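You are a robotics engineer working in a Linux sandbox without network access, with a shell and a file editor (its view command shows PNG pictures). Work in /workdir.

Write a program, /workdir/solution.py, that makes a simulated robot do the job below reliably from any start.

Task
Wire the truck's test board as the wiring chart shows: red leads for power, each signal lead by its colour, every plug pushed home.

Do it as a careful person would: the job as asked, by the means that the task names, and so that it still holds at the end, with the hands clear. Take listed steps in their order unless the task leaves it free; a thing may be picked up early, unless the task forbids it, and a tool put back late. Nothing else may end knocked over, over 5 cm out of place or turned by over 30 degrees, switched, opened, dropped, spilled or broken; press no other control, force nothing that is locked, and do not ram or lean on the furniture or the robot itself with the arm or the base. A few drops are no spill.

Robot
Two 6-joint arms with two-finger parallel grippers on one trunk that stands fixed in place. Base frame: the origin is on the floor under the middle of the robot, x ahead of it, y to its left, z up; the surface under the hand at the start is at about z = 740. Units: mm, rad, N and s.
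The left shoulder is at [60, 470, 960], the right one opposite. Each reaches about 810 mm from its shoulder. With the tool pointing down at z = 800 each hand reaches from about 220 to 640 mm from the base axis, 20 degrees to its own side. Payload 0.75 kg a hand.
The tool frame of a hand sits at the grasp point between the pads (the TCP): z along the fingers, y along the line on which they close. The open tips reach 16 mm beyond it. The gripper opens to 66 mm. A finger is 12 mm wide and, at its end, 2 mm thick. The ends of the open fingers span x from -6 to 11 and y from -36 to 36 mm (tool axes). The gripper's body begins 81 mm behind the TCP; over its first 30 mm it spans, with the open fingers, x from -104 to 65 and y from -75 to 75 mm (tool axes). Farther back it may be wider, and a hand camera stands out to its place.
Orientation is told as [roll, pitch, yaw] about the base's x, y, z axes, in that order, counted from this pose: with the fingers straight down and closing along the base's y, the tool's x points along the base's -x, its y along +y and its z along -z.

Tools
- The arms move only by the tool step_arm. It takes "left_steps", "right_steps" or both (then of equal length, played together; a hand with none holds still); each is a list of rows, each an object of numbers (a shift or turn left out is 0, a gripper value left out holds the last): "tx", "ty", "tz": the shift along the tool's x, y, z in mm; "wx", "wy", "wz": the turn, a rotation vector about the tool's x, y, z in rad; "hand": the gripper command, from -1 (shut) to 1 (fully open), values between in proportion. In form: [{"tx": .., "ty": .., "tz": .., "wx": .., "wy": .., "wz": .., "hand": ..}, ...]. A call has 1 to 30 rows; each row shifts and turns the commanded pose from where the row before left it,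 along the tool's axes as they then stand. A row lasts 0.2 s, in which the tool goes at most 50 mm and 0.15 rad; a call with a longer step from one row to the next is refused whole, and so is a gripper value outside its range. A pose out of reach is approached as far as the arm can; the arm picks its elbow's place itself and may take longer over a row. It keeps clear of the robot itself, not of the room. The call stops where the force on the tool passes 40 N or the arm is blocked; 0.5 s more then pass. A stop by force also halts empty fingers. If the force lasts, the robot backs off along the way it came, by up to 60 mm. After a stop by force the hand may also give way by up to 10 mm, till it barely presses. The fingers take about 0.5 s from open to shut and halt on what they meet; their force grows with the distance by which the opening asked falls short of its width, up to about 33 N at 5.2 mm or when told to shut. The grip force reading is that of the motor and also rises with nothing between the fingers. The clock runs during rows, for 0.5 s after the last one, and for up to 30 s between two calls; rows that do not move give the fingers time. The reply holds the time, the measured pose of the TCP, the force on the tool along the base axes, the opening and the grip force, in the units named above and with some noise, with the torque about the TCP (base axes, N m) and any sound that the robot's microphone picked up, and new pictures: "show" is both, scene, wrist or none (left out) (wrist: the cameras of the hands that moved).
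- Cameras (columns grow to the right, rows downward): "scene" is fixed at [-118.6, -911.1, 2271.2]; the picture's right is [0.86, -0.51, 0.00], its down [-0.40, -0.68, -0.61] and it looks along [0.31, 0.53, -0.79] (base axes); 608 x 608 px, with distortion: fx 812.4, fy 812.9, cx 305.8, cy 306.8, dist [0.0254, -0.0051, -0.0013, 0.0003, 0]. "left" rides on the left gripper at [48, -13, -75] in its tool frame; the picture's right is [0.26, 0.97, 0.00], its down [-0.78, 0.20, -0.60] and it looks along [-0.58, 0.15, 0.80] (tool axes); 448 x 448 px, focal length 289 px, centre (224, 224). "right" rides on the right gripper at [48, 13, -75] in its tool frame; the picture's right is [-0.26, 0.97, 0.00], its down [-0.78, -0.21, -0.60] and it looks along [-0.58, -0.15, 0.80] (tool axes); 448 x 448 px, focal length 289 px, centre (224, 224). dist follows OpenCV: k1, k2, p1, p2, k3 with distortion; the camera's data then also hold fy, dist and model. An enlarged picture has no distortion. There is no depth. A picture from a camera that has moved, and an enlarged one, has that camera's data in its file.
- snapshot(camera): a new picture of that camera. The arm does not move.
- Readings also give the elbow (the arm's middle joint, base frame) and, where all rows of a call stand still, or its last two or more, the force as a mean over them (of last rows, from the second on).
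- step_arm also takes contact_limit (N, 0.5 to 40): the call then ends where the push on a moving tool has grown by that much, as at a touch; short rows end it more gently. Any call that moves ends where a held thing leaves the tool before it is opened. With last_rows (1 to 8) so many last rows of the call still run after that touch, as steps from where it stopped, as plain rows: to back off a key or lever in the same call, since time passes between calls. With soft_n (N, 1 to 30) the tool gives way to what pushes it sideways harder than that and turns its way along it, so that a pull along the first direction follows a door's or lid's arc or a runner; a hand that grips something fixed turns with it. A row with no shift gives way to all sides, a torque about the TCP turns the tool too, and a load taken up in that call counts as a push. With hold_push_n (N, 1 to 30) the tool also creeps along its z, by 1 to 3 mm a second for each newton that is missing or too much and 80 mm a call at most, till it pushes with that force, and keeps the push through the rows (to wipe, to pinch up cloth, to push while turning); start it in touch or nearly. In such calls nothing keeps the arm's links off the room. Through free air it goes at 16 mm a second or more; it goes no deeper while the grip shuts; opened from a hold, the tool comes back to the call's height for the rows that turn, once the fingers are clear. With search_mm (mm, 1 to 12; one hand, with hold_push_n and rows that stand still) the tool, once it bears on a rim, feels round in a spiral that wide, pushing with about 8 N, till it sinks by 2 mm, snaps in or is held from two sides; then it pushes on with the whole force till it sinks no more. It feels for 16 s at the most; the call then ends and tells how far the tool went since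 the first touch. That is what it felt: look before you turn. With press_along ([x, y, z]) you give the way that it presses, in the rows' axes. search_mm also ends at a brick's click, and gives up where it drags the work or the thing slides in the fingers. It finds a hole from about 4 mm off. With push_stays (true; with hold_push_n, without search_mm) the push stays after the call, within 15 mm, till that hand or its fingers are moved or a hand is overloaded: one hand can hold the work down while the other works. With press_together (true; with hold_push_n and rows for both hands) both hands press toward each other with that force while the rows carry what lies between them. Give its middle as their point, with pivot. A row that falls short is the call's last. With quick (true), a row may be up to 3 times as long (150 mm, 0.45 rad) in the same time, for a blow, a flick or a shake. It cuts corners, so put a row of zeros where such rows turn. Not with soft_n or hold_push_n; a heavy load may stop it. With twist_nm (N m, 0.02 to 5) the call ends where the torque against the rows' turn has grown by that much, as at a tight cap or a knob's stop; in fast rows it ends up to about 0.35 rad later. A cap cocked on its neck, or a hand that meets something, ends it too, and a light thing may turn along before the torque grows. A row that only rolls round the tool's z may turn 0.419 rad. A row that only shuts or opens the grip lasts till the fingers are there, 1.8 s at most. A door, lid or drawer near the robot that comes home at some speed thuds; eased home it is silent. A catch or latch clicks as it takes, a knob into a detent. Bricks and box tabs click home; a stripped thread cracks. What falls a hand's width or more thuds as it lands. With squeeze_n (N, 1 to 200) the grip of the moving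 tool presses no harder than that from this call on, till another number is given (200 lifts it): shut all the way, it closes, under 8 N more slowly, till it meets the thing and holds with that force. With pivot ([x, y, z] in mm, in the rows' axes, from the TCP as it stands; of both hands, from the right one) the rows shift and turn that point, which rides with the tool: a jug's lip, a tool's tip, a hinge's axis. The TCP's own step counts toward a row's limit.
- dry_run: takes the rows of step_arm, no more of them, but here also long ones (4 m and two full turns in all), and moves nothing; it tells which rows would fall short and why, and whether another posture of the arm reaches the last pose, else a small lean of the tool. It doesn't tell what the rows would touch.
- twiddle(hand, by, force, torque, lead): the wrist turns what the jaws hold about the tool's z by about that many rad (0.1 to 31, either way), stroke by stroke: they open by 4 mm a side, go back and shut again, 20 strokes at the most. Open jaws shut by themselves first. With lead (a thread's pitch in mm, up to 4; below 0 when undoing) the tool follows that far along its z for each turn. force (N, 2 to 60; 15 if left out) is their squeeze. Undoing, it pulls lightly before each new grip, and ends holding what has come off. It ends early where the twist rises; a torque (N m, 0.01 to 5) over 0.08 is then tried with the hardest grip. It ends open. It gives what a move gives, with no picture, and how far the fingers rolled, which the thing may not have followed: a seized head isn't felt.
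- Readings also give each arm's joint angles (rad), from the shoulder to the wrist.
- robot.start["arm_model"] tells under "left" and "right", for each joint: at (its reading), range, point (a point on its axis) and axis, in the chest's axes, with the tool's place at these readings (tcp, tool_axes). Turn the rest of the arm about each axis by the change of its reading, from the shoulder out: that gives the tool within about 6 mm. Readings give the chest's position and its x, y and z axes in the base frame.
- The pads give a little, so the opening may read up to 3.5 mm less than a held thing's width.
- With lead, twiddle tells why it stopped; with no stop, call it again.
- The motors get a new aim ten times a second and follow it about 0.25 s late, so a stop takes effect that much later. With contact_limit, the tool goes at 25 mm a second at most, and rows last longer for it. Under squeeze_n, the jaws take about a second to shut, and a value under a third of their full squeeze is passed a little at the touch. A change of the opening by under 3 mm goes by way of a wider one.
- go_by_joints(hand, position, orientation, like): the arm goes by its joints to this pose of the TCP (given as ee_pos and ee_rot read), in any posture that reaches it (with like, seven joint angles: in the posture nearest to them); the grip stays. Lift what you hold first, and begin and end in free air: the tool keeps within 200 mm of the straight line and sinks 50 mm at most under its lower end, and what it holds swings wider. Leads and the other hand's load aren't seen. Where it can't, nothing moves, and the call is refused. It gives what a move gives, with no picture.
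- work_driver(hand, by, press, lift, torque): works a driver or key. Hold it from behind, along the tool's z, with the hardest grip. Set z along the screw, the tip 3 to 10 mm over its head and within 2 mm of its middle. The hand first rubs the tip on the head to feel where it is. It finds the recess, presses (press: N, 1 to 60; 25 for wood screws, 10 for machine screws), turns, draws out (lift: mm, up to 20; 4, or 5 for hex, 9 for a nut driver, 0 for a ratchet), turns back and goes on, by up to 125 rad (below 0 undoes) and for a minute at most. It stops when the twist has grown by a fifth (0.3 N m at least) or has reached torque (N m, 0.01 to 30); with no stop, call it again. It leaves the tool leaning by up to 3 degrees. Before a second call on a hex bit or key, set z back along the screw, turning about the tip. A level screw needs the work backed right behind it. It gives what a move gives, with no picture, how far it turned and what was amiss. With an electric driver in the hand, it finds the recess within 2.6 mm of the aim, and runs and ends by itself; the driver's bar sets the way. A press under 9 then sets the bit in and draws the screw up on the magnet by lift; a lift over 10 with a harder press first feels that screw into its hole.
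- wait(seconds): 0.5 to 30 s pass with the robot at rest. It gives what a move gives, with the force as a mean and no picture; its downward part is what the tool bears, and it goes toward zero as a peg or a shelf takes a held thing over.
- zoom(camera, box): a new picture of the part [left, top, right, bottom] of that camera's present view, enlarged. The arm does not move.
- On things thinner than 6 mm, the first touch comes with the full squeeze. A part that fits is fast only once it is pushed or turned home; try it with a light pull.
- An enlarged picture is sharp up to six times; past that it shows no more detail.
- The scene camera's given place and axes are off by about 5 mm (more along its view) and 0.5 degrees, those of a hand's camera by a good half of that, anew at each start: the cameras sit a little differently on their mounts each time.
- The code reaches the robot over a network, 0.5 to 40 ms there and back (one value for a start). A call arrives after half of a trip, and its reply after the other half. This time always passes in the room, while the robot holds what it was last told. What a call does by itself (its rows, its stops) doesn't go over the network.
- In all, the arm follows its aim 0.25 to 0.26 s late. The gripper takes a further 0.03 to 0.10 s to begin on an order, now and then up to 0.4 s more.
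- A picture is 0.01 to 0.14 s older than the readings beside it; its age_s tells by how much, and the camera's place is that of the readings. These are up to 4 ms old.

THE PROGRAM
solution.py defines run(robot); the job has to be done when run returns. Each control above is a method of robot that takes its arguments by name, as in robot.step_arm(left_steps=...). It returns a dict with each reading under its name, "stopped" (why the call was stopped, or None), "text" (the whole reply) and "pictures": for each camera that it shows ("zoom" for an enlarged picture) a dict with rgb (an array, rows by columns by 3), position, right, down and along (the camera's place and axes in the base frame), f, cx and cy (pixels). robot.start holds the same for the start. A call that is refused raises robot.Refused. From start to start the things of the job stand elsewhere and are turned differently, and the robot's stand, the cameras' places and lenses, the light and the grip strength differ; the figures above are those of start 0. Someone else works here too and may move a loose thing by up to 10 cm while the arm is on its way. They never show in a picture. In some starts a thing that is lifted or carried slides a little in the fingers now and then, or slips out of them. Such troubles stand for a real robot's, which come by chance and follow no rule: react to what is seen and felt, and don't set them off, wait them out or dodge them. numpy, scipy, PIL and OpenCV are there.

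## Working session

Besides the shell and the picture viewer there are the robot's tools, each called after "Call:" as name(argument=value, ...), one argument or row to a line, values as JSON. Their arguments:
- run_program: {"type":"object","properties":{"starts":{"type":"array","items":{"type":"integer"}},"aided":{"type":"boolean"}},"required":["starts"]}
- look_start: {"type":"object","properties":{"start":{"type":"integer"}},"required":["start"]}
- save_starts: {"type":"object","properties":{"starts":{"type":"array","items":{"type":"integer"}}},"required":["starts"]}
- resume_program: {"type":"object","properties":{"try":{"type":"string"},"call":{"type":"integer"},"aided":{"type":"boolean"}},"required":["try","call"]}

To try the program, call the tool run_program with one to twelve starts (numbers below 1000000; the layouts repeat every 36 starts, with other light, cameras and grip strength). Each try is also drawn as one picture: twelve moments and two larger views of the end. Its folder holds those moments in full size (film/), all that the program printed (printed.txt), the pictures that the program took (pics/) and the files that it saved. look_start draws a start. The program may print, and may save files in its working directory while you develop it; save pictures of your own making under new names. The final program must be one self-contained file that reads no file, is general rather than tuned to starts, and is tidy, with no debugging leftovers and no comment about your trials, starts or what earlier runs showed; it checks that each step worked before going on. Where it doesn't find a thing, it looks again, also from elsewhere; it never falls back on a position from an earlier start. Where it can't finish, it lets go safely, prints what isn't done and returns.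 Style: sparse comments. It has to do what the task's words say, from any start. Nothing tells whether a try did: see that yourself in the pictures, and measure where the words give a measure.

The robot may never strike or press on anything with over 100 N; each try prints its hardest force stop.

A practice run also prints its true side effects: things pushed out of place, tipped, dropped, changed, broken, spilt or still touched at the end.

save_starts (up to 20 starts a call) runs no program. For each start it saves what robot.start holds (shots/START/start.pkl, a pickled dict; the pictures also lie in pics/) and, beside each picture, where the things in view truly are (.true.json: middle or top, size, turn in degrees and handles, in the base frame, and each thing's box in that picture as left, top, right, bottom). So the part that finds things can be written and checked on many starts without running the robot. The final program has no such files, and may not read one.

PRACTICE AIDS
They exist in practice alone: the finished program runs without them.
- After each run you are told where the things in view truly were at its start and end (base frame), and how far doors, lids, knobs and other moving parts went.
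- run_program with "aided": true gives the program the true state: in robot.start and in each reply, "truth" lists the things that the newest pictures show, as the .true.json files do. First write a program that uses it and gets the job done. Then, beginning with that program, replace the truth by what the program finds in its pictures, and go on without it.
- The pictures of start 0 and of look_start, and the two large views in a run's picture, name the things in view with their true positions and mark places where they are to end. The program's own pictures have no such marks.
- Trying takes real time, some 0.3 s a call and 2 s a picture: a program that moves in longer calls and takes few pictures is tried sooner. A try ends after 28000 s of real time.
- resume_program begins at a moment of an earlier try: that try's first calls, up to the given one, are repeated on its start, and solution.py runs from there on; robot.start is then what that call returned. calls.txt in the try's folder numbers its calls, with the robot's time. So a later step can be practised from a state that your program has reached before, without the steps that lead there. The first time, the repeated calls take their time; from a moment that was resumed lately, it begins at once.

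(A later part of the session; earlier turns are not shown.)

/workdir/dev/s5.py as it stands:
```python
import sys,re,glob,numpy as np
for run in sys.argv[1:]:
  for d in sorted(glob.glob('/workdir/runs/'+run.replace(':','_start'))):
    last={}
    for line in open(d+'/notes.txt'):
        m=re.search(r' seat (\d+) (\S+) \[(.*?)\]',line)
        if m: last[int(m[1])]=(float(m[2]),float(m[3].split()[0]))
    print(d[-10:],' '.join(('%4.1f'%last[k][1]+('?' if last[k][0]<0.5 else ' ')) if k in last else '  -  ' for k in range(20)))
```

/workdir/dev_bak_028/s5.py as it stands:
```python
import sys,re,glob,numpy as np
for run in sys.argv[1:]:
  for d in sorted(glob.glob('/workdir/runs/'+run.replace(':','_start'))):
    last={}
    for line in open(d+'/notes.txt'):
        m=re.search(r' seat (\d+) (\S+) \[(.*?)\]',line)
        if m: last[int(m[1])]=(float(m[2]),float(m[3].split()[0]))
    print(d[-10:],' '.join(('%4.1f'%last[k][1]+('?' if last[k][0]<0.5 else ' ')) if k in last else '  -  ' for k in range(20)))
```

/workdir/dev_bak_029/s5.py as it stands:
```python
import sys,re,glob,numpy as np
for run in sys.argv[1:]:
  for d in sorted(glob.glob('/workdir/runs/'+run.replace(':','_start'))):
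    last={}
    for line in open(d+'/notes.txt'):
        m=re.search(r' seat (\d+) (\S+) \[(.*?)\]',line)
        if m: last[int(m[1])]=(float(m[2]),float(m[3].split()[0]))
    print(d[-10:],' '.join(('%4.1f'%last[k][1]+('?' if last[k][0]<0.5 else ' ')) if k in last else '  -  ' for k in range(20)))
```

Call:
run_program(
  starts=[32,54,68,90,104,126,41,48],
)

```text
start 32: the program ran to its end; ended at 1270 s after 808 calls; force stops 0; side effects: none; picture: runs/029_start32/film.png
truly, at the start (base frame, mm): red power lead middle [359.0, 399.0, 743.0]; power plug middle [454.0, 401.0, 744.0], turned -102.0 degrees; power plug middle [445.0, 360.0, 744.0], turned -102.0 degrees; red power lead middle [355.0, 281.0, 743.0]; power plug middle [445.0, 269.0, 744.0], turned -101.0 degrees; power plug middle [437.0, 228.0, 744.0], turned -101.0 degrees; red power lead middle [282.0, 196.0, 743.0]; power plug middle [366.0, 240.0, 744.0], turned -75.0 degrees; power plug middle [377.0, 199.0, 744.0], turned -75.0 degrees; red power lead middle [357.0, 39.0, 743.0]; power plug middle [453.0, 39.0, 744.0], turned -103.0 degrees; power plug middle [443.0, -2.0, 744.0], turned -103.0 degrees; red power lead middle [353.0, 121.0, 743.0]; power plug middle [435.0, 169.0, 744.0], turned -73.0 degrees; power plug middle [447.0, 129.0, 744.0], turned -73.0 degrees; black signal lead middle [351.0, -263.0, 742.0]
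truly, at the end (base frame, mm): red power lead middle [391.0, 263.0, 761.0]; power plug middle [475.0, 347.0, 772.0], turned -90.0 degrees; power plug middle [474.0, 179.0, 772.0], turned -90.0 degrees; red power lead middle [388.0, 336.0, 762.0]; power plug middle [475.0, 389.0, 772.0], turned -90.0 degrees; power plug middle [475.0, 263.0, 772.0], turned -90.0 degrees; red power lead middle [384.0, 263.0, 757.0]; power plug middle [475.0, 305.0, 772.0], turned -90.0 degrees; power plug middle [475.0, 221.0, 772.0], turned -90.0 degrees; red power lead middle [384.0, 53.0, 757.0]; power plug middle [474.0, 95.0, 772.0], turned -90.0 degrees; power plug middle [474.0, 11.0, 771.0], turned -90.0 degrees; red power lead middle [384.0, 96.0, 758.0]; power plug middle [474.0, 137.0, 772.0], turned -90.0 degrees; power plug middle [475.0, 53.0, 772.0], turned -90.0 degrees; black signal lead middle [395.0, -79.0, 759.0]
real 1740 s, cpu 179 s, sim 1270 s, 808 calls, home 20

start 54: the program ran to its end; ended at 1427 s after 929 calls; force stops 0; side effects: none; picture: runs/029_start54/film.png
truly, at the start (base frame, mm): red power lead middle [306.0, 342.0, 745.0]; power plug middle [400.0, 359.0, 745.0], turned -93.0 degrees; power plug middle [398.0, 317.0, 745.0], turned -92.0 degrees; red power lead middle [369.0, 334.0, 743.0]; power plug middle [460.0, 307.0, 744.0], turned -118.0 degrees; power plug middle [440.0, 270.0, 744.0], turned -119.0 degrees; red power lead middle [263.0, 184.0, 743.0]; power plug middle [358.0, 172.0, 744.0], turned -110.0 degrees; power plug middle [343.0, 133.0, 744.0], turned -110.0 degrees; red power lead middle [254.0, 82.0, 743.0]; power plug middle [349.0, 91.0, 744.0], turned -98.0 degrees; power plug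 middle [343.0, 49.0, 744.0], turned -98.0 degrees; red power lead middle [353.0, -22.0, 745.0]; power plug middle [446.0, -44.0, 745.0], turned -117.0 degrees; power plug middle [427.0, -82.0, 744.0], turned -116.0 degrees; black signal lead middle [347.0, -335.0, 743.0]
truly, at the end (base frame, mm): red power lead middle [391.0, 211.0, 762.0]; power plug middle [474.0, 297.0, 772.0], turned -90.0 degrees; power plug middle [475.0, 129.0, 772.0], turned -90.0 degrees; red power lead middle [387.0, 276.0, 758.0]; power plug middle [474.0, 339.0, 772.0], turned -90.0 degrees; power plug middle [475.0, 213.0, 772.0], turned -90.0 degrees; red power lead middle [384.0, 213.0, 758.0]; power plug middle [474.0, 255.0, 772.0], turned -90.0 degrees; power plug middle [475.0, 171.0, 772.0], turned -90.0 degrees; red power lead middle [384.0, 45.0, 758.0]; power plug middle [474.0, 87.0, 772.0], turned -90.0 degrees; power plug middle [474.0, 3.0, 772.0], turned -90.0 degrees; red power lead middle [384.0, 6.0, 758.0]; power plug middle [474.0, 45.0, 771.0], turned -90.0 degrees; power plug middle [474.0, -39.0, 771.0], turned -90.0 degrees; black signal lead middle [387.0, -140.0, 754.0]
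real 1977 s, cpu 192 s, sim 1427 s, 929 calls, home 20

start 68: the program ran to its end; ended at 1627 s after 1080 calls; force stops 6, the hardest at 40 N; side effects: none; picture: runs/029_start68/film.png
truly, at the start (base frame, mm): red power lead middle [359.0, 399.0, 743.0]; power plug middle [454.0, 401.0, 744.0], turned -102.0 degrees; power plug middle [445.0, 360.0, 744.0], turned -102.0 degrees; red power lead middle [355.0, 281.0, 743.0]; power plug middle [445.0, 269.0, 744.0], turned -101.0 degrees; power plug middle [437.0, 228.0, 744.0], turned -101.0 degrees; red power lead middle [282.0, 196.0, 743.0]; power plug middle [366.0, 240.0, 744.0], turned -75.0 degrees; power plug middle [377.0, 199.0, 744.0], turned -75.0 degrees; red power lead middle [357.0, 39.0, 743.0]; power plug middle [453.0, 39.0, 744.0], turned -103.0 degrees; power plug middle [443.0, -2.0, 744.0], turned -103.0 degrees; red power lead middle [353.0, 121.0, 743.0]; power plug middle [435.0, 169.0, 744.0], turned -73.0 degrees; power plug middle [447.0, 129.0, 744.0], turned -73.0 degrees; black signal lead middle [351.0, -263.0, 742.0]
truly, at the end (base frame, mm): red power lead middle [390.0, 308.0, 773.0]; power plug middle [474.0, 387.0, 772.0], turned -84.0 degrees; power plug middle [474.0, 263.0, 772.0], turned -90.0 degrees; red power lead middle [386.0, 274.0, 758.0]; power plug middle [474.0, 305.0, 772.0], turned -90.0 degrees; power plug middle [474.0, 221.0, 772.0], turned -90.0 degrees; red power lead middle [392.0, 270.0, 765.0]; power plug middle [474.0, 347.0, 772.0], turned -90.0 degrees; power plug middle [474.0, 179.0, 772.0], turned -90.0 degrees; red power lead middle [384.0, 53.0, 759.0]; power plug middle [475.0, 95.0, 772.0], turned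 -90.0 degrees; power plug middle [475.0, 11.0, 772.0], turned -90.0 degrees; red power lead middle [384.0, 95.0, 758.0]; power plug middle [475.0, 137.0, 772.0], turned -90.0 degrees; power plug middle [475.0, 53.0, 772.0], turned -90.0 degrees; black signal lead middle [386.0, -85.0, 760.0]
real 2386 s, cpu 217 s, sim 1627 s, 1080 calls, home 20

start 90: the program ran to its end; ended at 1542 s after 958 calls; force stops 1, the hardest at 40 N; side effects: none; picture: runs/029_start90/film.png
truly, at the start (base frame, mm): red power lead middle [306.0, 342.0, 745.0]; power plug middle [400.0, 359.0, 745.0], turned -93.0 degrees; power plug middle [398.0, 317.0, 745.0], turned -92.0 degrees; red power lead middle [369.0, 334.0, 743.0]; power plug middle [460.0, 307.0, 744.0], turned -118.0 degrees; power plug middle [440.0, 270.0, 744.0], turned -119.0 degrees; red power lead middle [263.0, 184.0, 743.0]; power plug middle [358.0, 172.0, 744.0], turned -110.0 degrees; power plug middle [343.0, 133.0, 744.0], turned -110.0 degrees; red power lead middle [254.0, 82.0, 743.0]; power plug middle [349.0, 91.0, 744.0], turned -98.0 degrees; power plug middle [343.0, 49.0, 744.0], turned -98.0 degrees; red power lead middle [353.0, -22.0, 745.0]; power plug middle [446.0, -44.0, 745.0], turned -117.0 degrees; power plug middle [427.0, -82.0, 744.0], turned -116.0 degrees; black signal lead middle [347.0, -335.0, 743.0]
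truly, at the end (base frame, mm): red power lead middle [384.0, 4.0, 759.0]; power plug middle [475.0, 45.0, 772.0], turned -90.0 degrees; power plug middle [474.0, -39.0, 771.0], turned -90.0 degrees; red power lead middle [387.0, 276.0, 757.0]; power plug middle [474.0, 339.0, 772.0], turned -90.0 degrees; power plug middle [475.0, 213.0, 772.0], turned -90.0 degrees; red power lead middle [391.0, 213.0, 760.0]; power plug middle [474.0, 297.0, 772.0], turned -90.0 degrees; power plug middle [474.0, 129.0, 772.0], turned -90.0 degrees; red power lead middle [383.0, 214.0, 761.0]; power plug middle [474.0, 255.0, 772.0], turned -90.0 degrees; power plug middle [474.0, 171.0, 772.0], turned -90.0 degrees; red power lead middle [384.0, 49.0, 758.0]; power plug middle [474.0, 87.0, 772.0], turned -90.0 degrees; power plug middle [475.0, 3.0, 772.0], turned -90.0 degrees; black signal lead middle [400.0, -152.0, 764.0]
real 2162 s, cpu 208 s, sim 1542 s, 958 calls, home 20

start 104: the program ran to its end; ended at 1370 s after 894 calls; force stops 2, the hardest at 40 N; side effects: none; picture: runs/029_start104/film.png
truly, at the start (base frame, mm): red power lead middle [359.0, 399.0, 743.0]; power plug middle [454.0, 401.0, 744.0], turned -102.0 degrees; power plug middle [445.0, 360.0, 744.0], turned -102.0 degrees; red power lead middle [355.0, 281.0, 743.0]; power plug middle [445.0, 269.0, 744.0], turned -101.0 degrees; power plug middle [437.0, 228.0, 744.0], turned -101.0 degrees; red power lead middle [282.0, 196.0, 743.0]; power plug middle [366.0, 240.0, 744.0], turned -75.0 degrees; power plug middle [377.0, 199.0, 744.0], turned -75.0 degrees; red power lead middle [357.0, 39.0, 743.0]; power plug middle [453.0, 39.0, 744.0], turned -103.0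 degrees; power plug middle [443.0, -2.0, 744.0], turned -103.0 degrees; red power lead middle [353.0, 121.0, 743.0]; power plug middle [435.0, 169.0, 744.0], turned -73.0 degrees; power plug middle [447.0, 129.0, 744.0], turned -73.0 degrees; black signal lead middle [351.0, -263.0, 742.0]
truly, at the end (base frame, mm): red power lead middle [391.0, 263.0, 762.0]; power plug middle [475.0, 347.0, 772.0], turned -90.0 degrees; power plug middle [474.0, 179.0, 772.0], turned -90.0 degrees; red power lead middle [387.0, 335.0, 763.0]; power plug middle [474.0, 389.0, 772.0], turned -90.0 degrees; power plug middle [475.0, 263.0, 772.0], turned -90.0 degrees; red power lead middle [384.0, 263.0, 758.0]; power plug middle [474.0, 305.0, 772.0], turned -90.0 degrees; power plug middle [475.0, 221.0, 772.0], turned -90.0 degrees; red power lead middle [384.0, 53.0, 758.0]; power plug middle [474.0, 95.0, 772.0], turned -90.0 degrees; power plug middle [475.0, 11.0, 772.0], turned -90.0 degrees; red power lead middle [384.0, 96.0, 759.0]; power plug middle [475.0, 137.0, 772.0], turned -90.0 degrees; power plug middle [475.0, 53.0, 772.0], turned -90.0 degrees; black signal lead middle [392.0, -88.0, 766.0]
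real 1936 s, cpu 181 s, sim 1370 s, 894 calls, home 20

start 126: the program ran to its end; ended at 1688 s after 1102 calls; force stops 1, the hardest at 40 N; side effects: none; picture: runs/029_start126/film.png
truly, at the start (base frame, mm): red power lead middle [306.0, 342.0, 745.0]; power plug middle [399.0, 359.0, 745.0], turned -93.0 degrees; power plug middle [398.0, 317.0, 745.0], turned -92.0 degrees; red power lead middle [369.0, 334.0, 743.0]; power plug middle [460.0, 307.0, 744.0], turned -118.0 degrees; power plug middle [440.0, 271.0, 744.0], turned -119.0 degrees; red power lead middle [263.0, 184.0, 743.0]; power plug middle [358.0, 172.0, 744.0], turned -110.0 degrees; power plug middle [343.0, 133.0, 744.0], turned -110.0 degrees; red power lead middle [254.0, 82.0, 743.0]; power plug middle [349.0, 91.0, 744.0], turned -98.0 degrees; power plug middle [343.0, 49.0, 744.0], turned -98.0 degrees; red power lead middle [353.0, -22.0, 745.0]; power plug middle [446.0, -44.0, 745.0], turned -117.0 degrees; power plug middle [427.0, -82.0, 744.0], turned -116.0 degrees; black signal lead middle [347.0, -335.0, 743.0]
truly, at the end (base frame, mm): red power lead middle [437.0, -34.0, 762.0]; power plug middle [474.0, 45.0, 772.0], turned -88.0 degrees; power plug middle [474.0, -39.0, 772.0], turned -90.0 degrees; red power lead middle [387.0, 276.0, 757.0]; power plug middle [474.0, 339.0, 772.0], turned -90.0 degrees; power plug middle [474.0, 213.0, 772.0], turned -90.0 degrees; red power lead middle [384.0, 213.0, 758.0]; power plug middle [474.0, 255.0, 772.0], turned -90.0 degrees; power plug middle [474.0, 171.0, 772.0], turned -90.0 degrees; red power lead middle [384.0, 45.0, 758.0]; power plug middle [474.0, 87.0, 772.0], turned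 -90.0 degrees; power plug middle [474.0, 3.0, 772.0], turned -90.0 degrees; red power lead middle [391.0, 213.0, 763.0]; power plug middle [474.0, 297.0, 773.0], turned -90.0 degrees; power plug middle [474.0, 129.0, 772.0], turned -90.0 degrees; black signal lead middle [388.0, -136.0, 763.0]
real 2561 s, cpu 230 s, sim 1688 s, 1102 calls, home 20

start 41: the program ran to its end; ended at 1078 s after 727 calls; force stops 0; side effects: none; picture: runs/029_start41/film.png
truly, at the start (base frame, mm): red power lead middle [470.0, 474.0, 743.0]; power plug middle [552.0, 521.0, 744.0], turned -73.0 degrees; power plug middle [564.0, 481.0, 744.0], turned -73.0 degrees; red power lead middle [459.0, 292.0, 743.0]; power plug middle [549.0, 303.0, 744.0], turned -87.0 degrees; power plug middle [551.0, 261.0, 744.0], turned -87.0 degrees; red power lead middle [388.0, 307.0, 743.0]; power plug middle [476.0, 343.0, 744.0], turned -81.0 degrees; power plug middle [482.0, 301.0, 744.0], turned -81.0 degrees; red power lead middle [472.0, 205.0, 743.0]; power plug middle [561.0, 172.0, 744.0], turned -123.0 degrees; power plug middle [538.0, 137.0, 744.0], turned -123.0 degrees; red power lead middle [355.0, 119.0, 743.0]; power plug middle [446.0, 147.0, 744.0], turned -86.0 degrees; power plug middle [449.0, 105.0, 744.0], turned -86.0 degrees; black signal lead middle [464.0, -69.0, 743.0]
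truly, at the end (base frame, mm): red power lead middle [487.0, 426.0, 758.0]; power plug middle [575.0, 489.0, 772.0], turned -90.0 degrees; power plug middle [575.0, 363.0, 772.0], turned -90.0 degrees; red power lead middle [493.0, 371.0, 763.0]; power plug middle [575.0, 447.0, 772.0], turned -90.0 degrees; power plug middle [575.0, 279.0, 772.0], turned -90.0 degrees; red power lead middle [484.0, 363.0, 759.0]; power plug middle [574.0, 405.0, 772.0], turned -90.0 degrees; power plug middle [575.0, 321.0, 772.0], turned -90.0 degrees; red power lead middle [484.0, 195.0, 758.0]; power plug middle [575.0, 153.0, 772.0], turned -90.0 degrees; red power lead middle [484.0, 154.0, 759.0]; power plug middle [575.0, 195.0, 772.0], turned -90.0 degrees; power plug middle [575.0, 111.0, 772.0], turned -90.0 degrees; black signal lead middle [488.0, 6.0, 754.0]; black signal plug middle [577.0, -57.0, 772.0], turned -90.0 degrees
real 1459 s, cpu 114 s, sim 1078 s, 727 calls, home 20

start 48: the program ran to its end; ended at 1231 s after 816 calls; force stops 0; side effects: none; picture: runs/029_start48/film.png
truly, at the start (base frame, mm): red power lead middle [292.0, 409.0, 743.0]; power plug middle [358.0, 477.0, 744.0], turned -57.0 degrees; power plug middle [381.0, 442.0, 744.0], turned -57.0 degrees; red power lead middle [442.0, 352.0, 743.0]; power plug middle [533.0, 381.0, 744.0], turned -85.0 degrees; power plug middle [536.0, 339.0, 744.0], turned -85.0 degrees; red power lead middle [473.0, 123.0, 743.0]; power plug middle [539.0, 186.0, 744.0], turned -51.0 degrees; power plug middle [566.0, 154.0, 744.0], turned -51.0 degrees; red power lead middle [415.0, 240.0, 743.0]; power plug middle [500.0, 282.0, 744.0], turned -76.0 degrees; power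 plug middle [510.0, 242.0, 744.0], turned -76.0 degrees; red power lead middle [447.0, 33.0, 744.0]; power plug middle [511.0, 104.0, 744.0], turned -55.0 degrees; power plug middle [535.0, 69.0, 744.0], turned -55.0 degrees; black signal lead middle [463.0, -149.0, 742.0]
truly, at the end (base frame, mm): red power lead middle [486.0, 425.0, 760.0]; power plug middle [574.0, 489.0, 772.0], turned -90.0 degrees; power plug middle [574.0, 363.0, 772.0], turned -90.0 degrees; red power lead middle [484.0, 363.0, 758.0]; power plug middle [574.0, 405.0, 772.0], turned -90.0 degrees; power plug middle [574.0, 321.0, 772.0], turned -90.0 degrees; red power lead middle [485.0, 204.0, 758.0]; power plug middle [574.0, 237.0, 772.0], turned -90.0 degrees; power plug middle [574.0, 153.0, 772.0], turned -90.0 degrees; red power lead middle [492.0, 364.0, 757.0]; power plug middle [574.0, 447.0, 772.0], turned -90.0 degrees; power plug middle [574.0, 279.0, 772.0], turned -90.0 degrees; red power lead middle [484.0, 154.0, 759.0]; power plug middle [574.0, 195.0, 772.0], turned -90.0 degrees; power plug middle [575.0, 111.0, 772.0], turned -90.0 degrees; black signal lead middle [488.0, 17.0, 756.0]
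real 1670 s, cpu 121 s, sim 1232 s, 816 calls, home 20
```

```bash
cd /workdir; cp -r dev dev_bak_029; python3 dev/n.py 029; python3 dev/s5.py '029:*' 2>&1 | tail -12; grep -h "TOPPLE\| flat \|MISSING" runs/029_*/notes.txt | head -40
```

```text
== 029_start104
24 v5 S:yel* | 64 v8 yel7 | 103 v15 yel9 ok2 | 167 v26 yel6 | 201 v33 yel8 | 244 v40 S:yel* | 279 v43 yel4 | 314 v50 yel2 | 350 v57 S:yel* | 389 v61 yel5 | 422 v68 yel1 | 460 v75 yel0 | 495 v82 yel3 --0 !FORCE | 521 v87 yel3 | 556 v94 S:pur | 590 v97 S:pur | 631 v100 S:bla | 665 v103 S:bla | 709 v107 ora16 | 746 v114 ora19 ok2 | 791 v123 S:blu* | 832 v126 blu14 !FORCE !BAD GRIP 15.8 | 878 v136 S:gre | 917 v140 blu17 | 953 v147 S:bla* | 992 v150 bla10 ok2 | 1043 v159 bla13 ok4 | 1113 v172 S:pur* | 1151 v176 pur12 | 1183 v183 pur11 | 1217 v190 S:gre* | 1252 v193 gre18 | 1286 v200 gre15 | 1334 v210 pus18 --1
== 029_start126
24 v5 S:yel* | 67 v8 yel3 | 103 v15 yel0 | 141 v22 yel5 | 180 v29 unpyellow --0 !HEARD pop | 223 v39 S:yel* | 261 v42 yel2 | 297 v49 yel4 | 330 v56 S:yel* | 369 v60 S:yel | 413 v64 S:blu | 456 v68 yel8 | 498 v75 yel6 | 532 v82 S:yel* | 574 v86 yel9 | 614 v93 yel7 | 652 v100 S:yel* | 690 v104 yel1 | 727 v111 yel5 | 762 v118 S:bla | 802 v122 S:ora | 838 v125 blu17 | 870 v132 blu14 | 909 v139 S:pur | 949 v143 S:ora* | 987 v146 S:ora* | 1022 v149 ora16 --6 | 1130 v166 ora16 ok2 | 1181 v175 ora19 | 1218 v182 S:gre* | 1257 v185 gre18 | 1296 v192 gre15 | 1328 v199 S:pur* | 1363 v202 pur11 | 1397 v209 pur12 | 1429 v216 bla13 | 1462 v223 movblack --0 | 1488 v228 bla10 --1 !FORCE !DROPPED 0.0 !ODD | 1524 v235 bla10 --6 !FORCEx2 | 1643 v252 bla10
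== 029_start32
24 v5 S:yel* | 65 v8 yel7 | 102 v15 yel9 ok3 | 167 v26 yel6 | 202 v33 yel8 | 246 v40 S:yel* | 283 v43 yel4 | 316 v50 yel2 | 352 v57 S:yel* | 394 v61 yel5 | 426 v68 yel1 | 468 v75 yel0 | 503 v82 yel3 | 541 v89 S:pur | 575 v92 S:pur | 613 v95 S:pur | 657 v99 S:bla | 695 v102 ora16 | 731 v109 ora19 ok2 | 783 v118 S:blu | 820 v122 S:bla | 856 v126 gre18 | 896 v134 gre15 | 934 v141 bla10 ok3 | 998 v152 bla13 | 1035 v159 S:blu* !REACH | 1072 v163 blu14 | 1104 v170 blu17 | 1139 v177 S:pur* | 1188 v180 pur12 | 1222 v187 pur11
== 029_start41
25 v5 yel6 | 58 v12 yel8 | 93 v19 yel7 | 131 v26 yel9 | 170 v33 yel3 | 205 v40 yel0 | 244 v47 S:yel* | 281 v51 yel2 | 317 v58 yel4 | 352 v65 S:yel* | 390 v69 yel5 | 429 v76 yel1 | 465 v83 S:blu | 499 v86 S:bla* | 533 v89 bla10 | 572 v96 bla13 | 614 v103 S:pur | 650 v107 pur12 | 682 v114 pur11 | 716 v121 S:gre | 754 v125 ora16 | 785 v132 ora19 | 822 v139 S:gre | 858 v143 gre18 | 891 v150 gre15 | 926 v157 S:blu* | 962 v160 S:blu | 997 v163 blu17 | 1030 v170 blu14
== 029_start48
25 v5 yel2 ok2 | 78 v14 yel4 | 114 v21 yel1 | 153 v28 yel5 | 193 v35 yel6 | 234 v42 yel8 | 269 v49 S:blu | 313 v54 yel7 | 355 v61 yel9 | 396 v68 S:yel* | 432 v71 yel0 | 470 v78 yel3 | 508 v85 S:pur | 550 v89 S:bla | 588 v92 ora16 | 625 v99 ora19 | 662 v106 blu17 | 697 v113 blu14 | 732 v120 S:gre* | 767 v123 gre18 | 799 v130 gre15 | 833 v137 S:pur* | 868 v140 pur12 ok3 !NOHOLE | 942 v152 pur11 ok3 !NOHOLEx3 | 1023 v166 S:bla* | 1067 v170 S:bla* | 1112 v173 bla13 | 1146 v180 bla10 | 1195 v190 pus18 --1
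== 029_start54
25 v5 S:yel* | 67 v8 yel3 | 102 v15 yel0 | 137 v22 yel5 | 175 v29 unpyellow --0 !HEARD pop | 220 v39 S:yel* | 257 v42 yel2 | 290 v49 yel4 | 324 v56 S:yel* | 368 v60 S:yel | 403 v63 yel1 | 440 v70 yel5 | 480 v77 S:yel | 526 v80 S:pur | 567 v84 S:gre | 606 v88 pur11 | 643 v95 pur12 ok4 | 717 v108 S:bla* | 757 v112 ora19 --6 | 852 v129 bla13 | 886 v136 bla10 | 920 v143 ora19 | 956 v150 ora16 | 992 v157 S:gre* | 1029 v161 S:gre* | 1062 v164 gre15 | 1094 v171 gre18 | 1130 v178 S:blu* | 1167 v182 blu17 | 1203 v189 blu14 | 1236 v196 S:yel* | 1273 v200 yel8 | 1305 v207 yel6 | 1341 v214 yel7 | 1380 v221 yel9
== 029_start68
25 v5 S:yel* | 65 v8 yel8 | 101 v15 yel6 | 141 v22 S:yel* | 180 v25 yel4 | 216 v32 yel2 | 253 v39 yel3 | 288 v46 yel0 | 327 v53 S:yel | 374 v57 yel5 | 409 v64 yel1 --6 !NOHOLEx9 !FORCE !NOHOLEx3 !FORCE !NOHOLEx3 !FORCE !NOHOLEx3 !FORCE | 566 v93 yel1 --0 !BAD GRIP 16.9 !ODD | 603 v100 yel1 | 641 v107 S:yel* | 676 v110 S:yel* | 718 v113 yel9 ok3 | 786 v124 yel7 | 818 v131 S:pur | 854 v134 S:pur | 899 v138 S:bla | 934 v141 ora16 | 966 v148 ora19 --6 | 1066 v165 ora19 | 1103 v172 S:blu !FORCE | 1141 v176 S:gre | 1180 v180 pur12 | 1214 v187 pur11 | 1246 v194 S:gre !FORCE | 1280 v197 bla10 | 1317 v204 bla13 | 1351 v211 S:gre* !REACH | 1385 v214 gre15 | 1417 v221 gre18 | 1454 v228 S:blu* | 1493 v232 blu17 --0 !FORCE | 1512 v237 blu17 | 1543 v244 blu14 ok4
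== 029_start90
25 v5 S:yel* !FORCE | 66 v8 yel3 | 105 v15 yel0 | 142 v22 yel5 | 176 v29 movyellow --0 | 203 v34 yel1 | 242 v41 yel2 | 279 v48 yel4 | 319 v55 S:yel | 366 v58 S:yel | 410 v61 S:blu | 452 v65 yel6 | 490 v72 yel8 | 534 v79 S:yel* | 574 v83 S:yel* | 610 v86 S:yel* | 648 v89 yel7 | 684 v96 yel9 | 722 v103 S:gre | 755 v106 S:pur* | 793 v110 S:pur* | 824 v113 pur11 | 856 v120 pur12 | 888 v127 S:bla* | 922 v130 S:gre | 964 v134 bla10 --6 | 1073 v151 S:blu | 1115 v155 S:bla* | 1145 v158 bla10 | 1184 v165 bla13 | 1225 v172 S:ora | 1255 v175 S:blu | 1290 v179 gre15 | 1325 v186 gre18 | 1357 v193 blu17 | 1388 v200 blu14 | 1421 v207 S:ora* !REACH | 1458 v211 ora16 | 1494 v218 ora19
9_start104  0.3   0.4   0.6   0.4   0.4   0.5   0.3   0.4  -0.1   0.5   1.3   0.9   0.8   1.0?  0.5   1.4   0.8   1.2   1.2   0.4 
9_start126  0.6   0.4   0.3  -0.2   0.5   0.4   0.4  -0.0   0.4  -0.4   0.1?  0.9   1.0   1.7   0.9   1.5   1.0   1.0  -0.3   1.2 
29_start32  0.5   0.4   0.3   0.4  -0.0   0.3  -0.4  -0.3   0.4  -0.6   1.5   0.9   1.0   2.2?  1.1   1.3   0.9   1.1   1.1   0.9 
29_start41  0.2   0.3   0.6   0.3   0.3   0.3   0.1   0.4  -0.2  -0.1   1.3   1.2   1.5   2.0   1.2   1.3   1.0   0.9   0.8   1.4 
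29_start48 -0.1   0.2   0.4   0.3  -0.1   0.2   0.0   0.0   0.3   0.0   1.3   0.6   1.0   1.6   0.9   1.6   0.9   1.1   1.3   1.1 
29_start54  0.5   0.1   0.4   0.6   0.5   0.5   0.2  -0.4  -0.2  -0.6   1.0   0.8   0.9   2.0?  0.9   1.4   0.8   1.0   1.0   0.4 
29_start68 -0.6   0.7  -0.2   0.4  -0.2   0.1   0.4   0.1   0.4   0.5   1.5   0.9   1.0   2.3?  1.1   1.3   0.4   1.1   1.3   0.4 
29_start90  0.2   0.3   0.7   0.5   0.3   0.2  -0.2   0.4   0.5  -0.4   1.5   1.3   1.0   1.9?  1.2   1.4   1.1   1.0   0.8   1.0 
 872 v133 MISSING 1
 303 v51 MISSING 1
 417 v64  flat 0.58 edge 0.44
```

View /workdir/runs/029_start68/film.png

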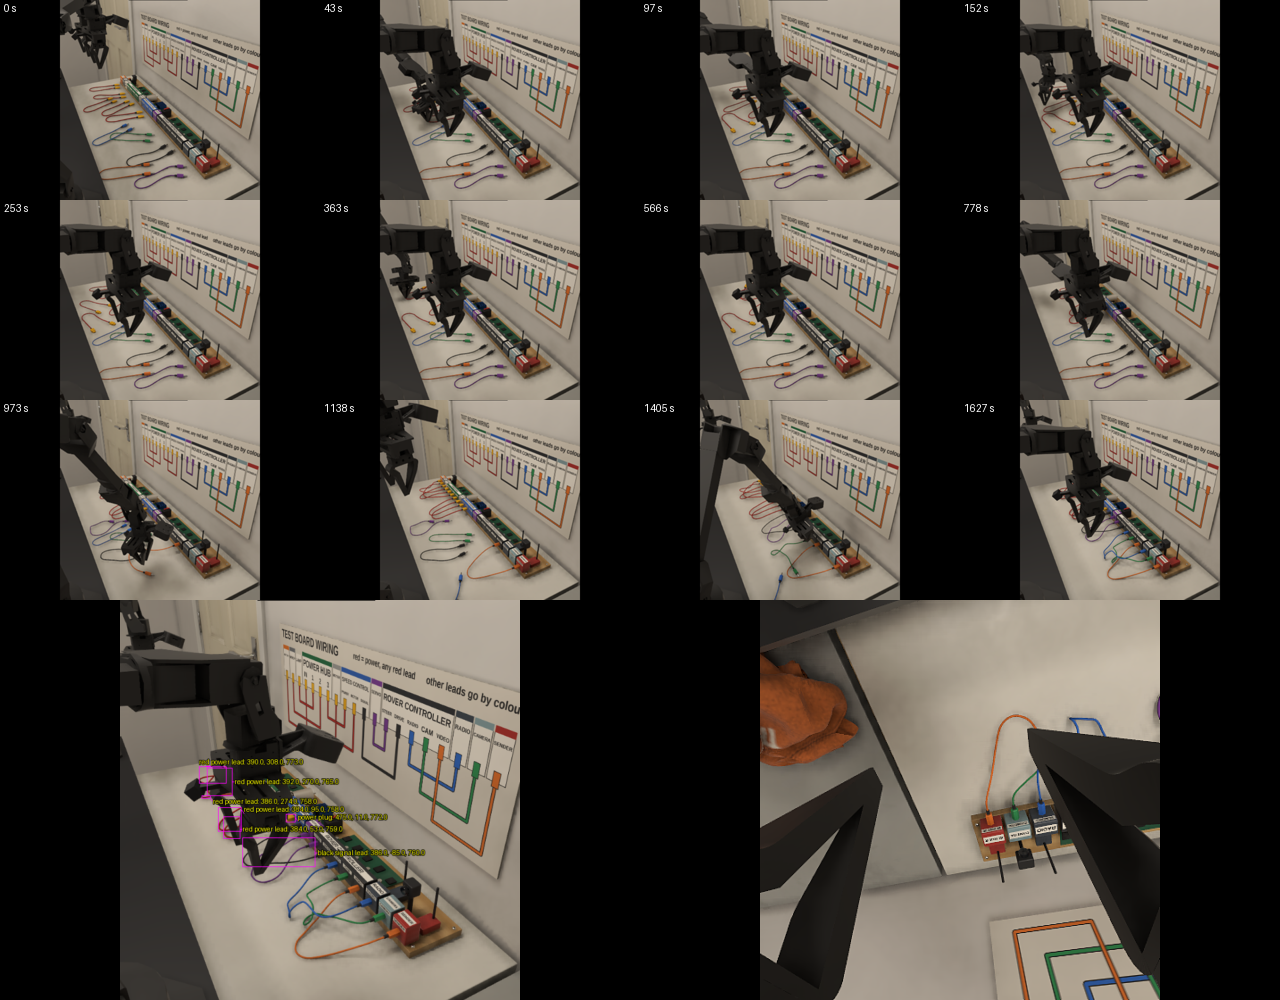

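```bash
cd /workdir; ls runs/029_start68/*seats* runs/029_start126/*seats* | tail -14; python3 dev/dv.py 29:68 seats 29:126 seats raw; grep " seat " runs/029_start68/notes.txt | tail -20 | sed 's/  */ /g' | head -24
```

```text
runs/029_start126/v0033_seats.pkl
runs/029_start126/v0034_seats.pkl
runs/029_start126/v0259_seats.pkl
runs/029_start126/v0260_seats.pkl
runs/029_start126/v0261_seats.pkl
runs/029_start126/v0262_seats.pkl
runs/029_start68/v0257_seats.pkl
runs/029_start68/v0258_seats.pkl
runs/029_start68/v0259_seats.pkl
runs/029_start68/v0260_seats.pkl
1614 v257 seat 15 0.86 [ 1.3 0.5 0.1 -9.8 -0.6 1.8]
1614 v257 seat 16 0.90 [ 0.4 -0. 0.1 -1.8 2.5 0.6]
1614 v257 seat 17 0.89 [ 1.1 0.1 -0.3 -13.9 -0.3 0.6]
1614 v257 seat 18 0.92 [ 1.3 -0.1 -0. -0.2 1.8 0. ]
1614 v257 seat 19 0.80 [ 0.4 -0.3 -0.1 13.8 0.5 -1. ]
1617 v258 seat 10 0.71 [ 1.5 -0.1 0. 3.2 0.1 0.3]
1617 v258 seat 11 0.91 [ 0.9 -0.1 0. -0.2 0.7 0.4]
1617 v258 seat 12 0.92 [1. 0. 0.2 1.8 0.8 0.2]
1617 v258 seat 13 0.49 [ 2.3 -0.1 0.1 0.8 -2.5 -0.3]
1617 v258 seat 14 0.88 [ 1.1 -0.6 -0. 11.4 0.3 -0.7]
1622 v259 seat 5 0.92 [ 0.1 0.3 -0. 3.2 1. 0.6]
1622 v259 seat 6 0.90 [ 0.4 -0.1 -0. -0.1 -0.8 0.1]
1622 v259 seat 7 0.90 [ 0.1 -0.1 -0.1 -1.9 1. -0.6]
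1622 v259 seat 8 0.86 [ 0.4 -0.5 -0.2 -4.1 1.4 -1.6]
1622 v259 seat 9 0.82 [ 0.5 -0.4 -0.3 -9.1 1.5 -2.2]
1625 v260 seat 0 0.93 [-0.6 -1.5 -0.2 0.8 1.9 5.8]
1625 v260 seat 1 0.93 [ 0.7 -0. -0.1 -0.3 -0.1 0.1]
1625 v260 seat 2 0.94 [-0.2 -0.3 -0.1 -2. 3.5 -0.4]
1625 v260 seat 3 0.92 [ 0.4 -0.6 -0.2 -4.1 0.7 -1.1]
1625 v260 seat 4 0.85 [-0.2 -0.9 -0.1 -8.4 4.3 -3.8]
```

View /workdir/out/m.png

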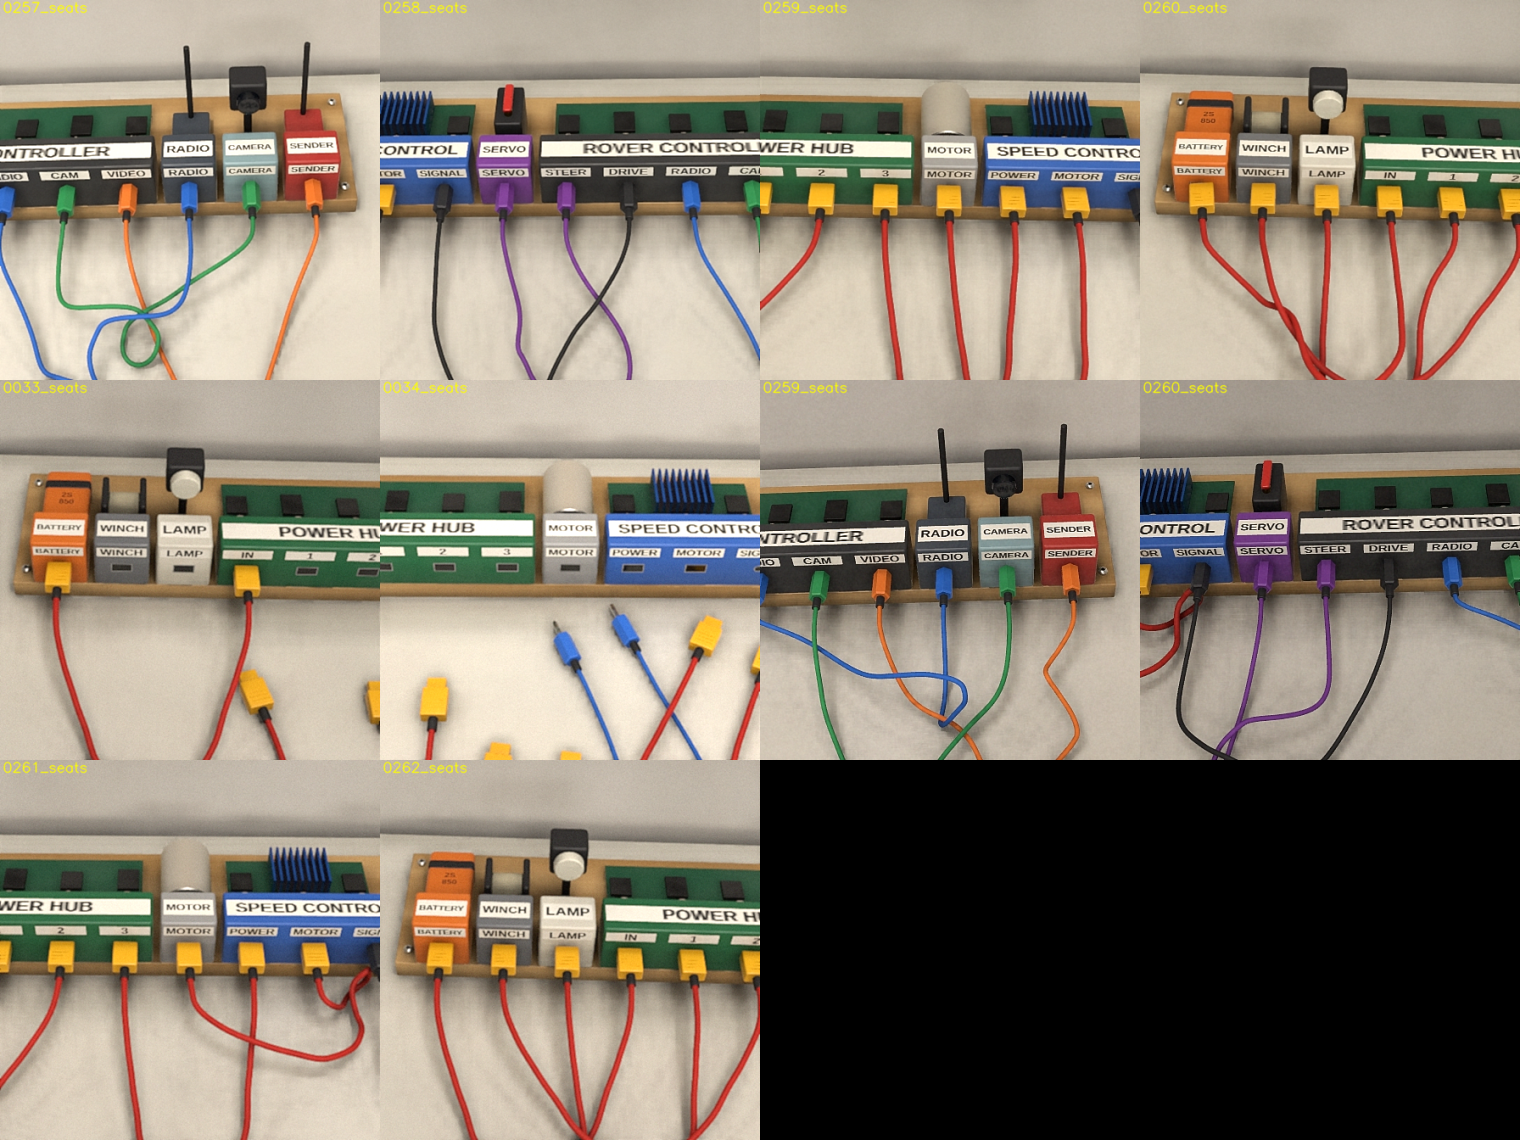

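```bash
cd /workdir; python3 dev/n.py 029:68 966 1066 full | cut -c1-150 | grep -v "sight\|survey\|leads" | head -60; uptime
```

```text
== 029_start68
966 v148 goal orange 19 -199.5 [] trouble 0.1
966 v148 PLAN orange 19 [-154 -330] -50 deg cost 0.1 right lean 10 [0 0 0] twist -0.0
973 v149 hover [-155 -328.5 -27.4] [3.2 5.7 -49 ]
975 v150 close 0.93 [-154.6 -328.7 -27.6] [0.6 3.8 -48.8]
977 v150 down [0.7 0.3 0.7] [-2.7 0.1 5.6]
979 v151 held 0.88 [1 -0.1 12.6] [0.4 -0.1 -0.2] [2.2 0.8 0.6] 10.6
985 v152 held 0.80 [1.3 -0 12.1] [0.3 0.1 -0.5] [1.2 0.9 -0 ] 10.6
985 v152 front [-12.2 5.2 -0.3] crowd 0.0
988 v152 pre [-2.5 1.9 -0.7]
990 v152 pre [-1.6 0 -0.5]
991 v152 try 0 [1.5 -1.1 -0.1] [-3 0.4 0.8]
992 v152 push 5 [2 -0.9 -0 ] [-10.8 -0.7 -3 ]
993 v152 push 9 [8.8 -0 2.8] [-9.5 -1.1 -3.4]
994 v152 push 12 [11.9 0.2 3 ] [-19.3 -0.2 -1.4]
995 v152 push 15 [20.2 0.1 6.4] [-23 -0.7 -0.8]
999 v154 held 0.70 [7.7 -1 18.7] [6.4 -1 6.6] [3.7 3.6 -1.1] 9.4
999 v154 front [-16.5 5.5 -9.9] crowd 0.3
1002 v154 pre [-3.6 0 0.4]
1003 v154 try 0 [2.8 0.4 -0.8] [-3.6 -0.5 0.2]
1004 v154 push 5 [3.9 0.5 -0.6] [-14.3 -0.8 2.8]
1005 v154 push 9 [8 0.6 1.1] [-17 -1.5 2.7]
1006 v154 push 12 [16.8 1.1 6.1] [-22 -0.7 6.2]
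1011 v156 held 0.27 [5.1 -0.9 17.7] [-2.6 0 -1 ] [-6.4 7.2 2.8] 9.4
1011 v156 front [-11 6.3 -0.2] crowd 0.3
1014 v156 pre [-2.6 0.4 -0.2]
1014 v156 try 0 [1.4 -1 -0.7] [-2.7 -1.4 1.2]
1015 v156 push 5 [10.8 -2.1 4.4] [-1.9 -0.2 0.1]
1020 v158 held 0.29 [5.1 -1 17.8] [-2.6 0 -0.9] [-6.3 7.1 2.8] 9.4
1020 v158 front [-12.7 6.2 -0.3] crowd 0.3
1023 v158 pre [-2.8 0.1 -0.6]
1024 v158 try 0 [1.2 1.8 1 ] [-2.5 0.2 0.5]
1025 v158 push 5 [10.9 1.3 6.7] [-2.7 -0.2 -0.5]
1029 v160 held 0.26 [4.9 -1 18 ] [-2.8 -0.1 -0.7] [-6 6.7 3 ] 9.4
1029 v160 front [-12.6 5.4 -0.5] crowd 0.3
1032 v160 pre [-2.9 0.9 0.5]
1034 v160 pre [-1.8 -1 -0.2]
1035 v160 try 0 [2 -1.5 1.3] [-2.6 0.4 0 ]
1036 v160 push 5 [11.3 -1.4 5.9] [-1.7 -0.4 1 ]
1041 v162 held 0.29 [4.8 -1.1 18.5] [-2.9 -0.1 -0.2] [-6.6 6.7 3.1] 9.4
1041 v162 front [-10.8 6 -1 ] crowd 0.3
1044 v162 pre [-3.8 0.5 0.8]
1046 v162 pre [-2.9 -0.2 -1.4]
1049 v162 pre [-2.4 0.4 0.2]
1050 v162 try 0 [1.9 -0 1.9] [-2.8 -0.2 0.6]
1051 v162 push 5 [12.1 -0.9 7.4] [-2.2 -1.1 1.2]
1066 v165 goal orange 19 -190.1 [] trouble 6.4
1066 v165 PLAN orange 19 [-166 -324] -40 deg cost 0.4 right lean 15 [0 0 0] twist -0.0
 23:44:03 up 16:21,  0 users,  load average: 0.07, 0.02, 0.00
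```

```bash
cd /workdir; python3 dev/dv.py 29:68 151-156 29:54 115-120 29:126 152-155 29:90 137-140
```

```text
(no output)
```

View /workdir/out/m.png

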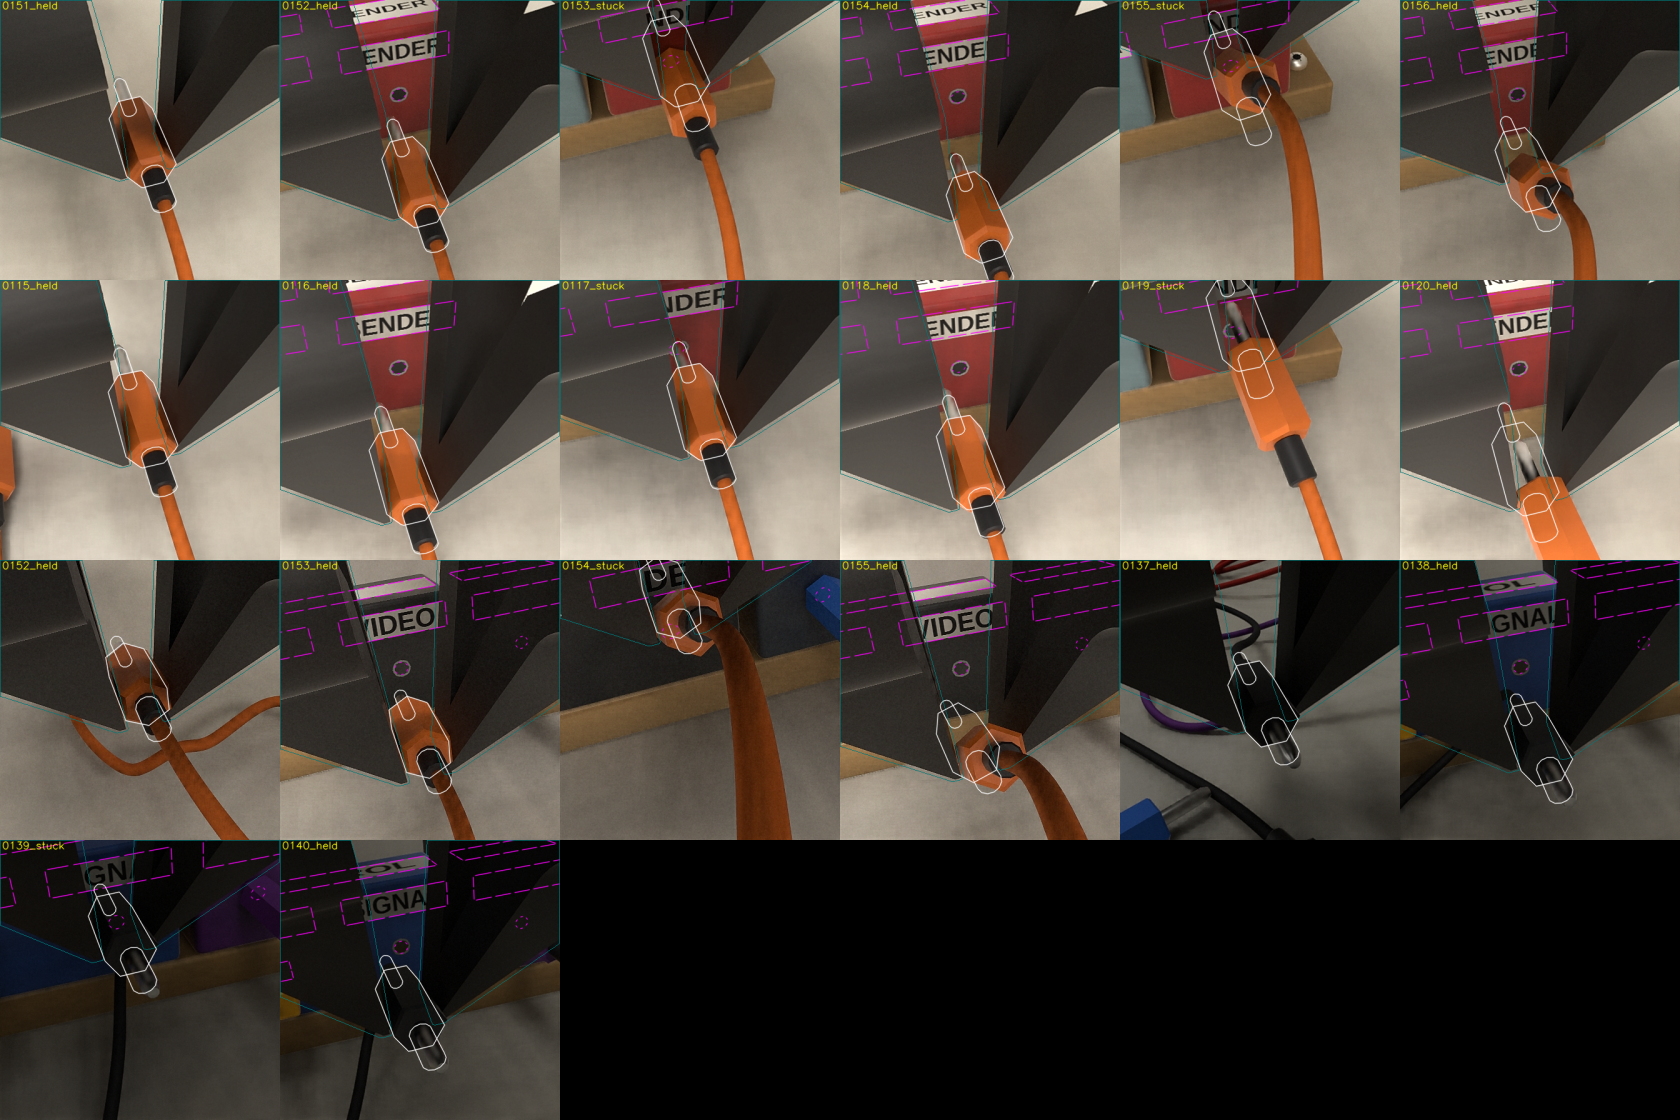

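```bash
cd /workdir; cat > dev/w20.py <<'EOF'
import glob,re
for f in sorted(glob.glob('/workdir/runs/02[6-9]_start*/notes.txt')):
    T=open(f).read()
    for blk in re.split(r'(?m)^(?=.* PLAN )',T)[1:]:
        if ' try ' not in blk: continue
        col=blk.split()[3]; seq=[]; last=None; first=None
        for l in blk.split('\n'):
            if ' survey' in l or ' leads' in l: break
            if ' held ' in l:
                last=float(l.split()[3]); first=last if first is None else first
            if ' try ' in l: seq.append(last)
        if first is None: continue
        ok='HOME' in blk
        if min(seq)<0.55 and col!='black' or min(seq)<0.6*max(first,seq[0]) or not ok or min(seq)<.3: print(f[14:26],col[:3],first,seq,'OK' if ok else '--')
EOF
python3 dev/w20.py | awk '{print}' | head -70
```

```text
026_start13/ yel 0.92 [0.92, 0.86, 0.89, 0.86, 0.6] --
026_start14/ yel 0.92 [0.92] --
026_start14/ bla 0.56 [0.5, 0.57, 0.65, 0.57, 0.65, 0.61] --
026_start21/ blu 0.7 [0.64, 0.72, 0.67, 0.55, 0.44, 0.42] --
027_start21/ bla 0.68 [0.58, 0.5, 0.57, 0.61, 0.67, 0.7] --
027_start24/ yel 0.92 [0.92, 0.93, 0.93] --
027_start24/ yel 0.93 [0.93, 0.92, 0.93, 0.93] --
027_start26/ bla 0.74 [0.43] OK
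028_start34/ bla 0.59 [0.7, 0.7, 0.72, 0.71, 0.71, 0.74] --
028_start54/ ora 0.84 [0.86, 0.76, 0.85, 0.21, 0.21, 0.21] --
029_start126 ora 0.68 [0.76, 0.25, 0.27, 0.29, 0.3, 0.26] --Traceback (most recent call last):
  File "/workdir/dev/w20.py", line 10, in <module>
    last=float(l.split()[3]); first=last if first is None else first
ValueError: could not convert string to float: 'right'
```

```bash
cd /workdir; sed -i "s/if ' held ' in l:/if re.search(r'v\\\\d+  held ',l):/" dev/w20.py; python3 dev/w20.py | tail -n +12; python3 dev/dv.py 26:14 "$(grep -n 'PLAN black' runs/026_start14/notes.txt | head -0)held" >/dev/null 2>&1; for r in 026_start14 027_start21 028_start34 029_start90 029_start126; do python3 dev/n.py ${r/_start/:} | tr '|' '\n' | grep "bla.*--"; done
```

```text
029_start126 bla 0.66 [0.62] --
029_start126 bla 0.84 [0.78, 0.76, 0.79, 0.77, 0.75, 0.78] --
029_start54/ ora 0.85 [0.82, 0.82, 0.21, 0.21, 0.24, 0.21] --
029_start68/ yel 0.17 [0.3, 0.19, 0.16, 0.17, 0.17, 0.19] --
029_start68/ ora 0.88 [0.8, 0.7, 0.27, 0.29, 0.26, 0.29] --
029_start90/ bla 0.49 [0.5, 0.59, 0.51, 0.16, 0.15, 0.18] --
 1077 v175 bla13 --6 
 417 v67 bla13 --6 
 614 v98 bla13 --6 
 964 v134 bla10 --6 
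 1462 v223 movblack --0 
 1488 v228 bla10 --1 !FORCE !DROPPED 0.0 !ODD 
 1524 v235 bla10 --6 !FORCEx2 
```

```bash
cd /workdir; python3 dev/dv.py 26:14 176-180 27:21 68-72 28:34 99-103 29:126 236-240 raw; python3 - <<'EOF'
import cv2; im=cv2.imread('/workdir/out/m.png'); cv2.imwrite('/workdir/out/m.png',(255*(im/255.)**0.6).astype('uint8'))
EOF
```

```text
(no output)
```

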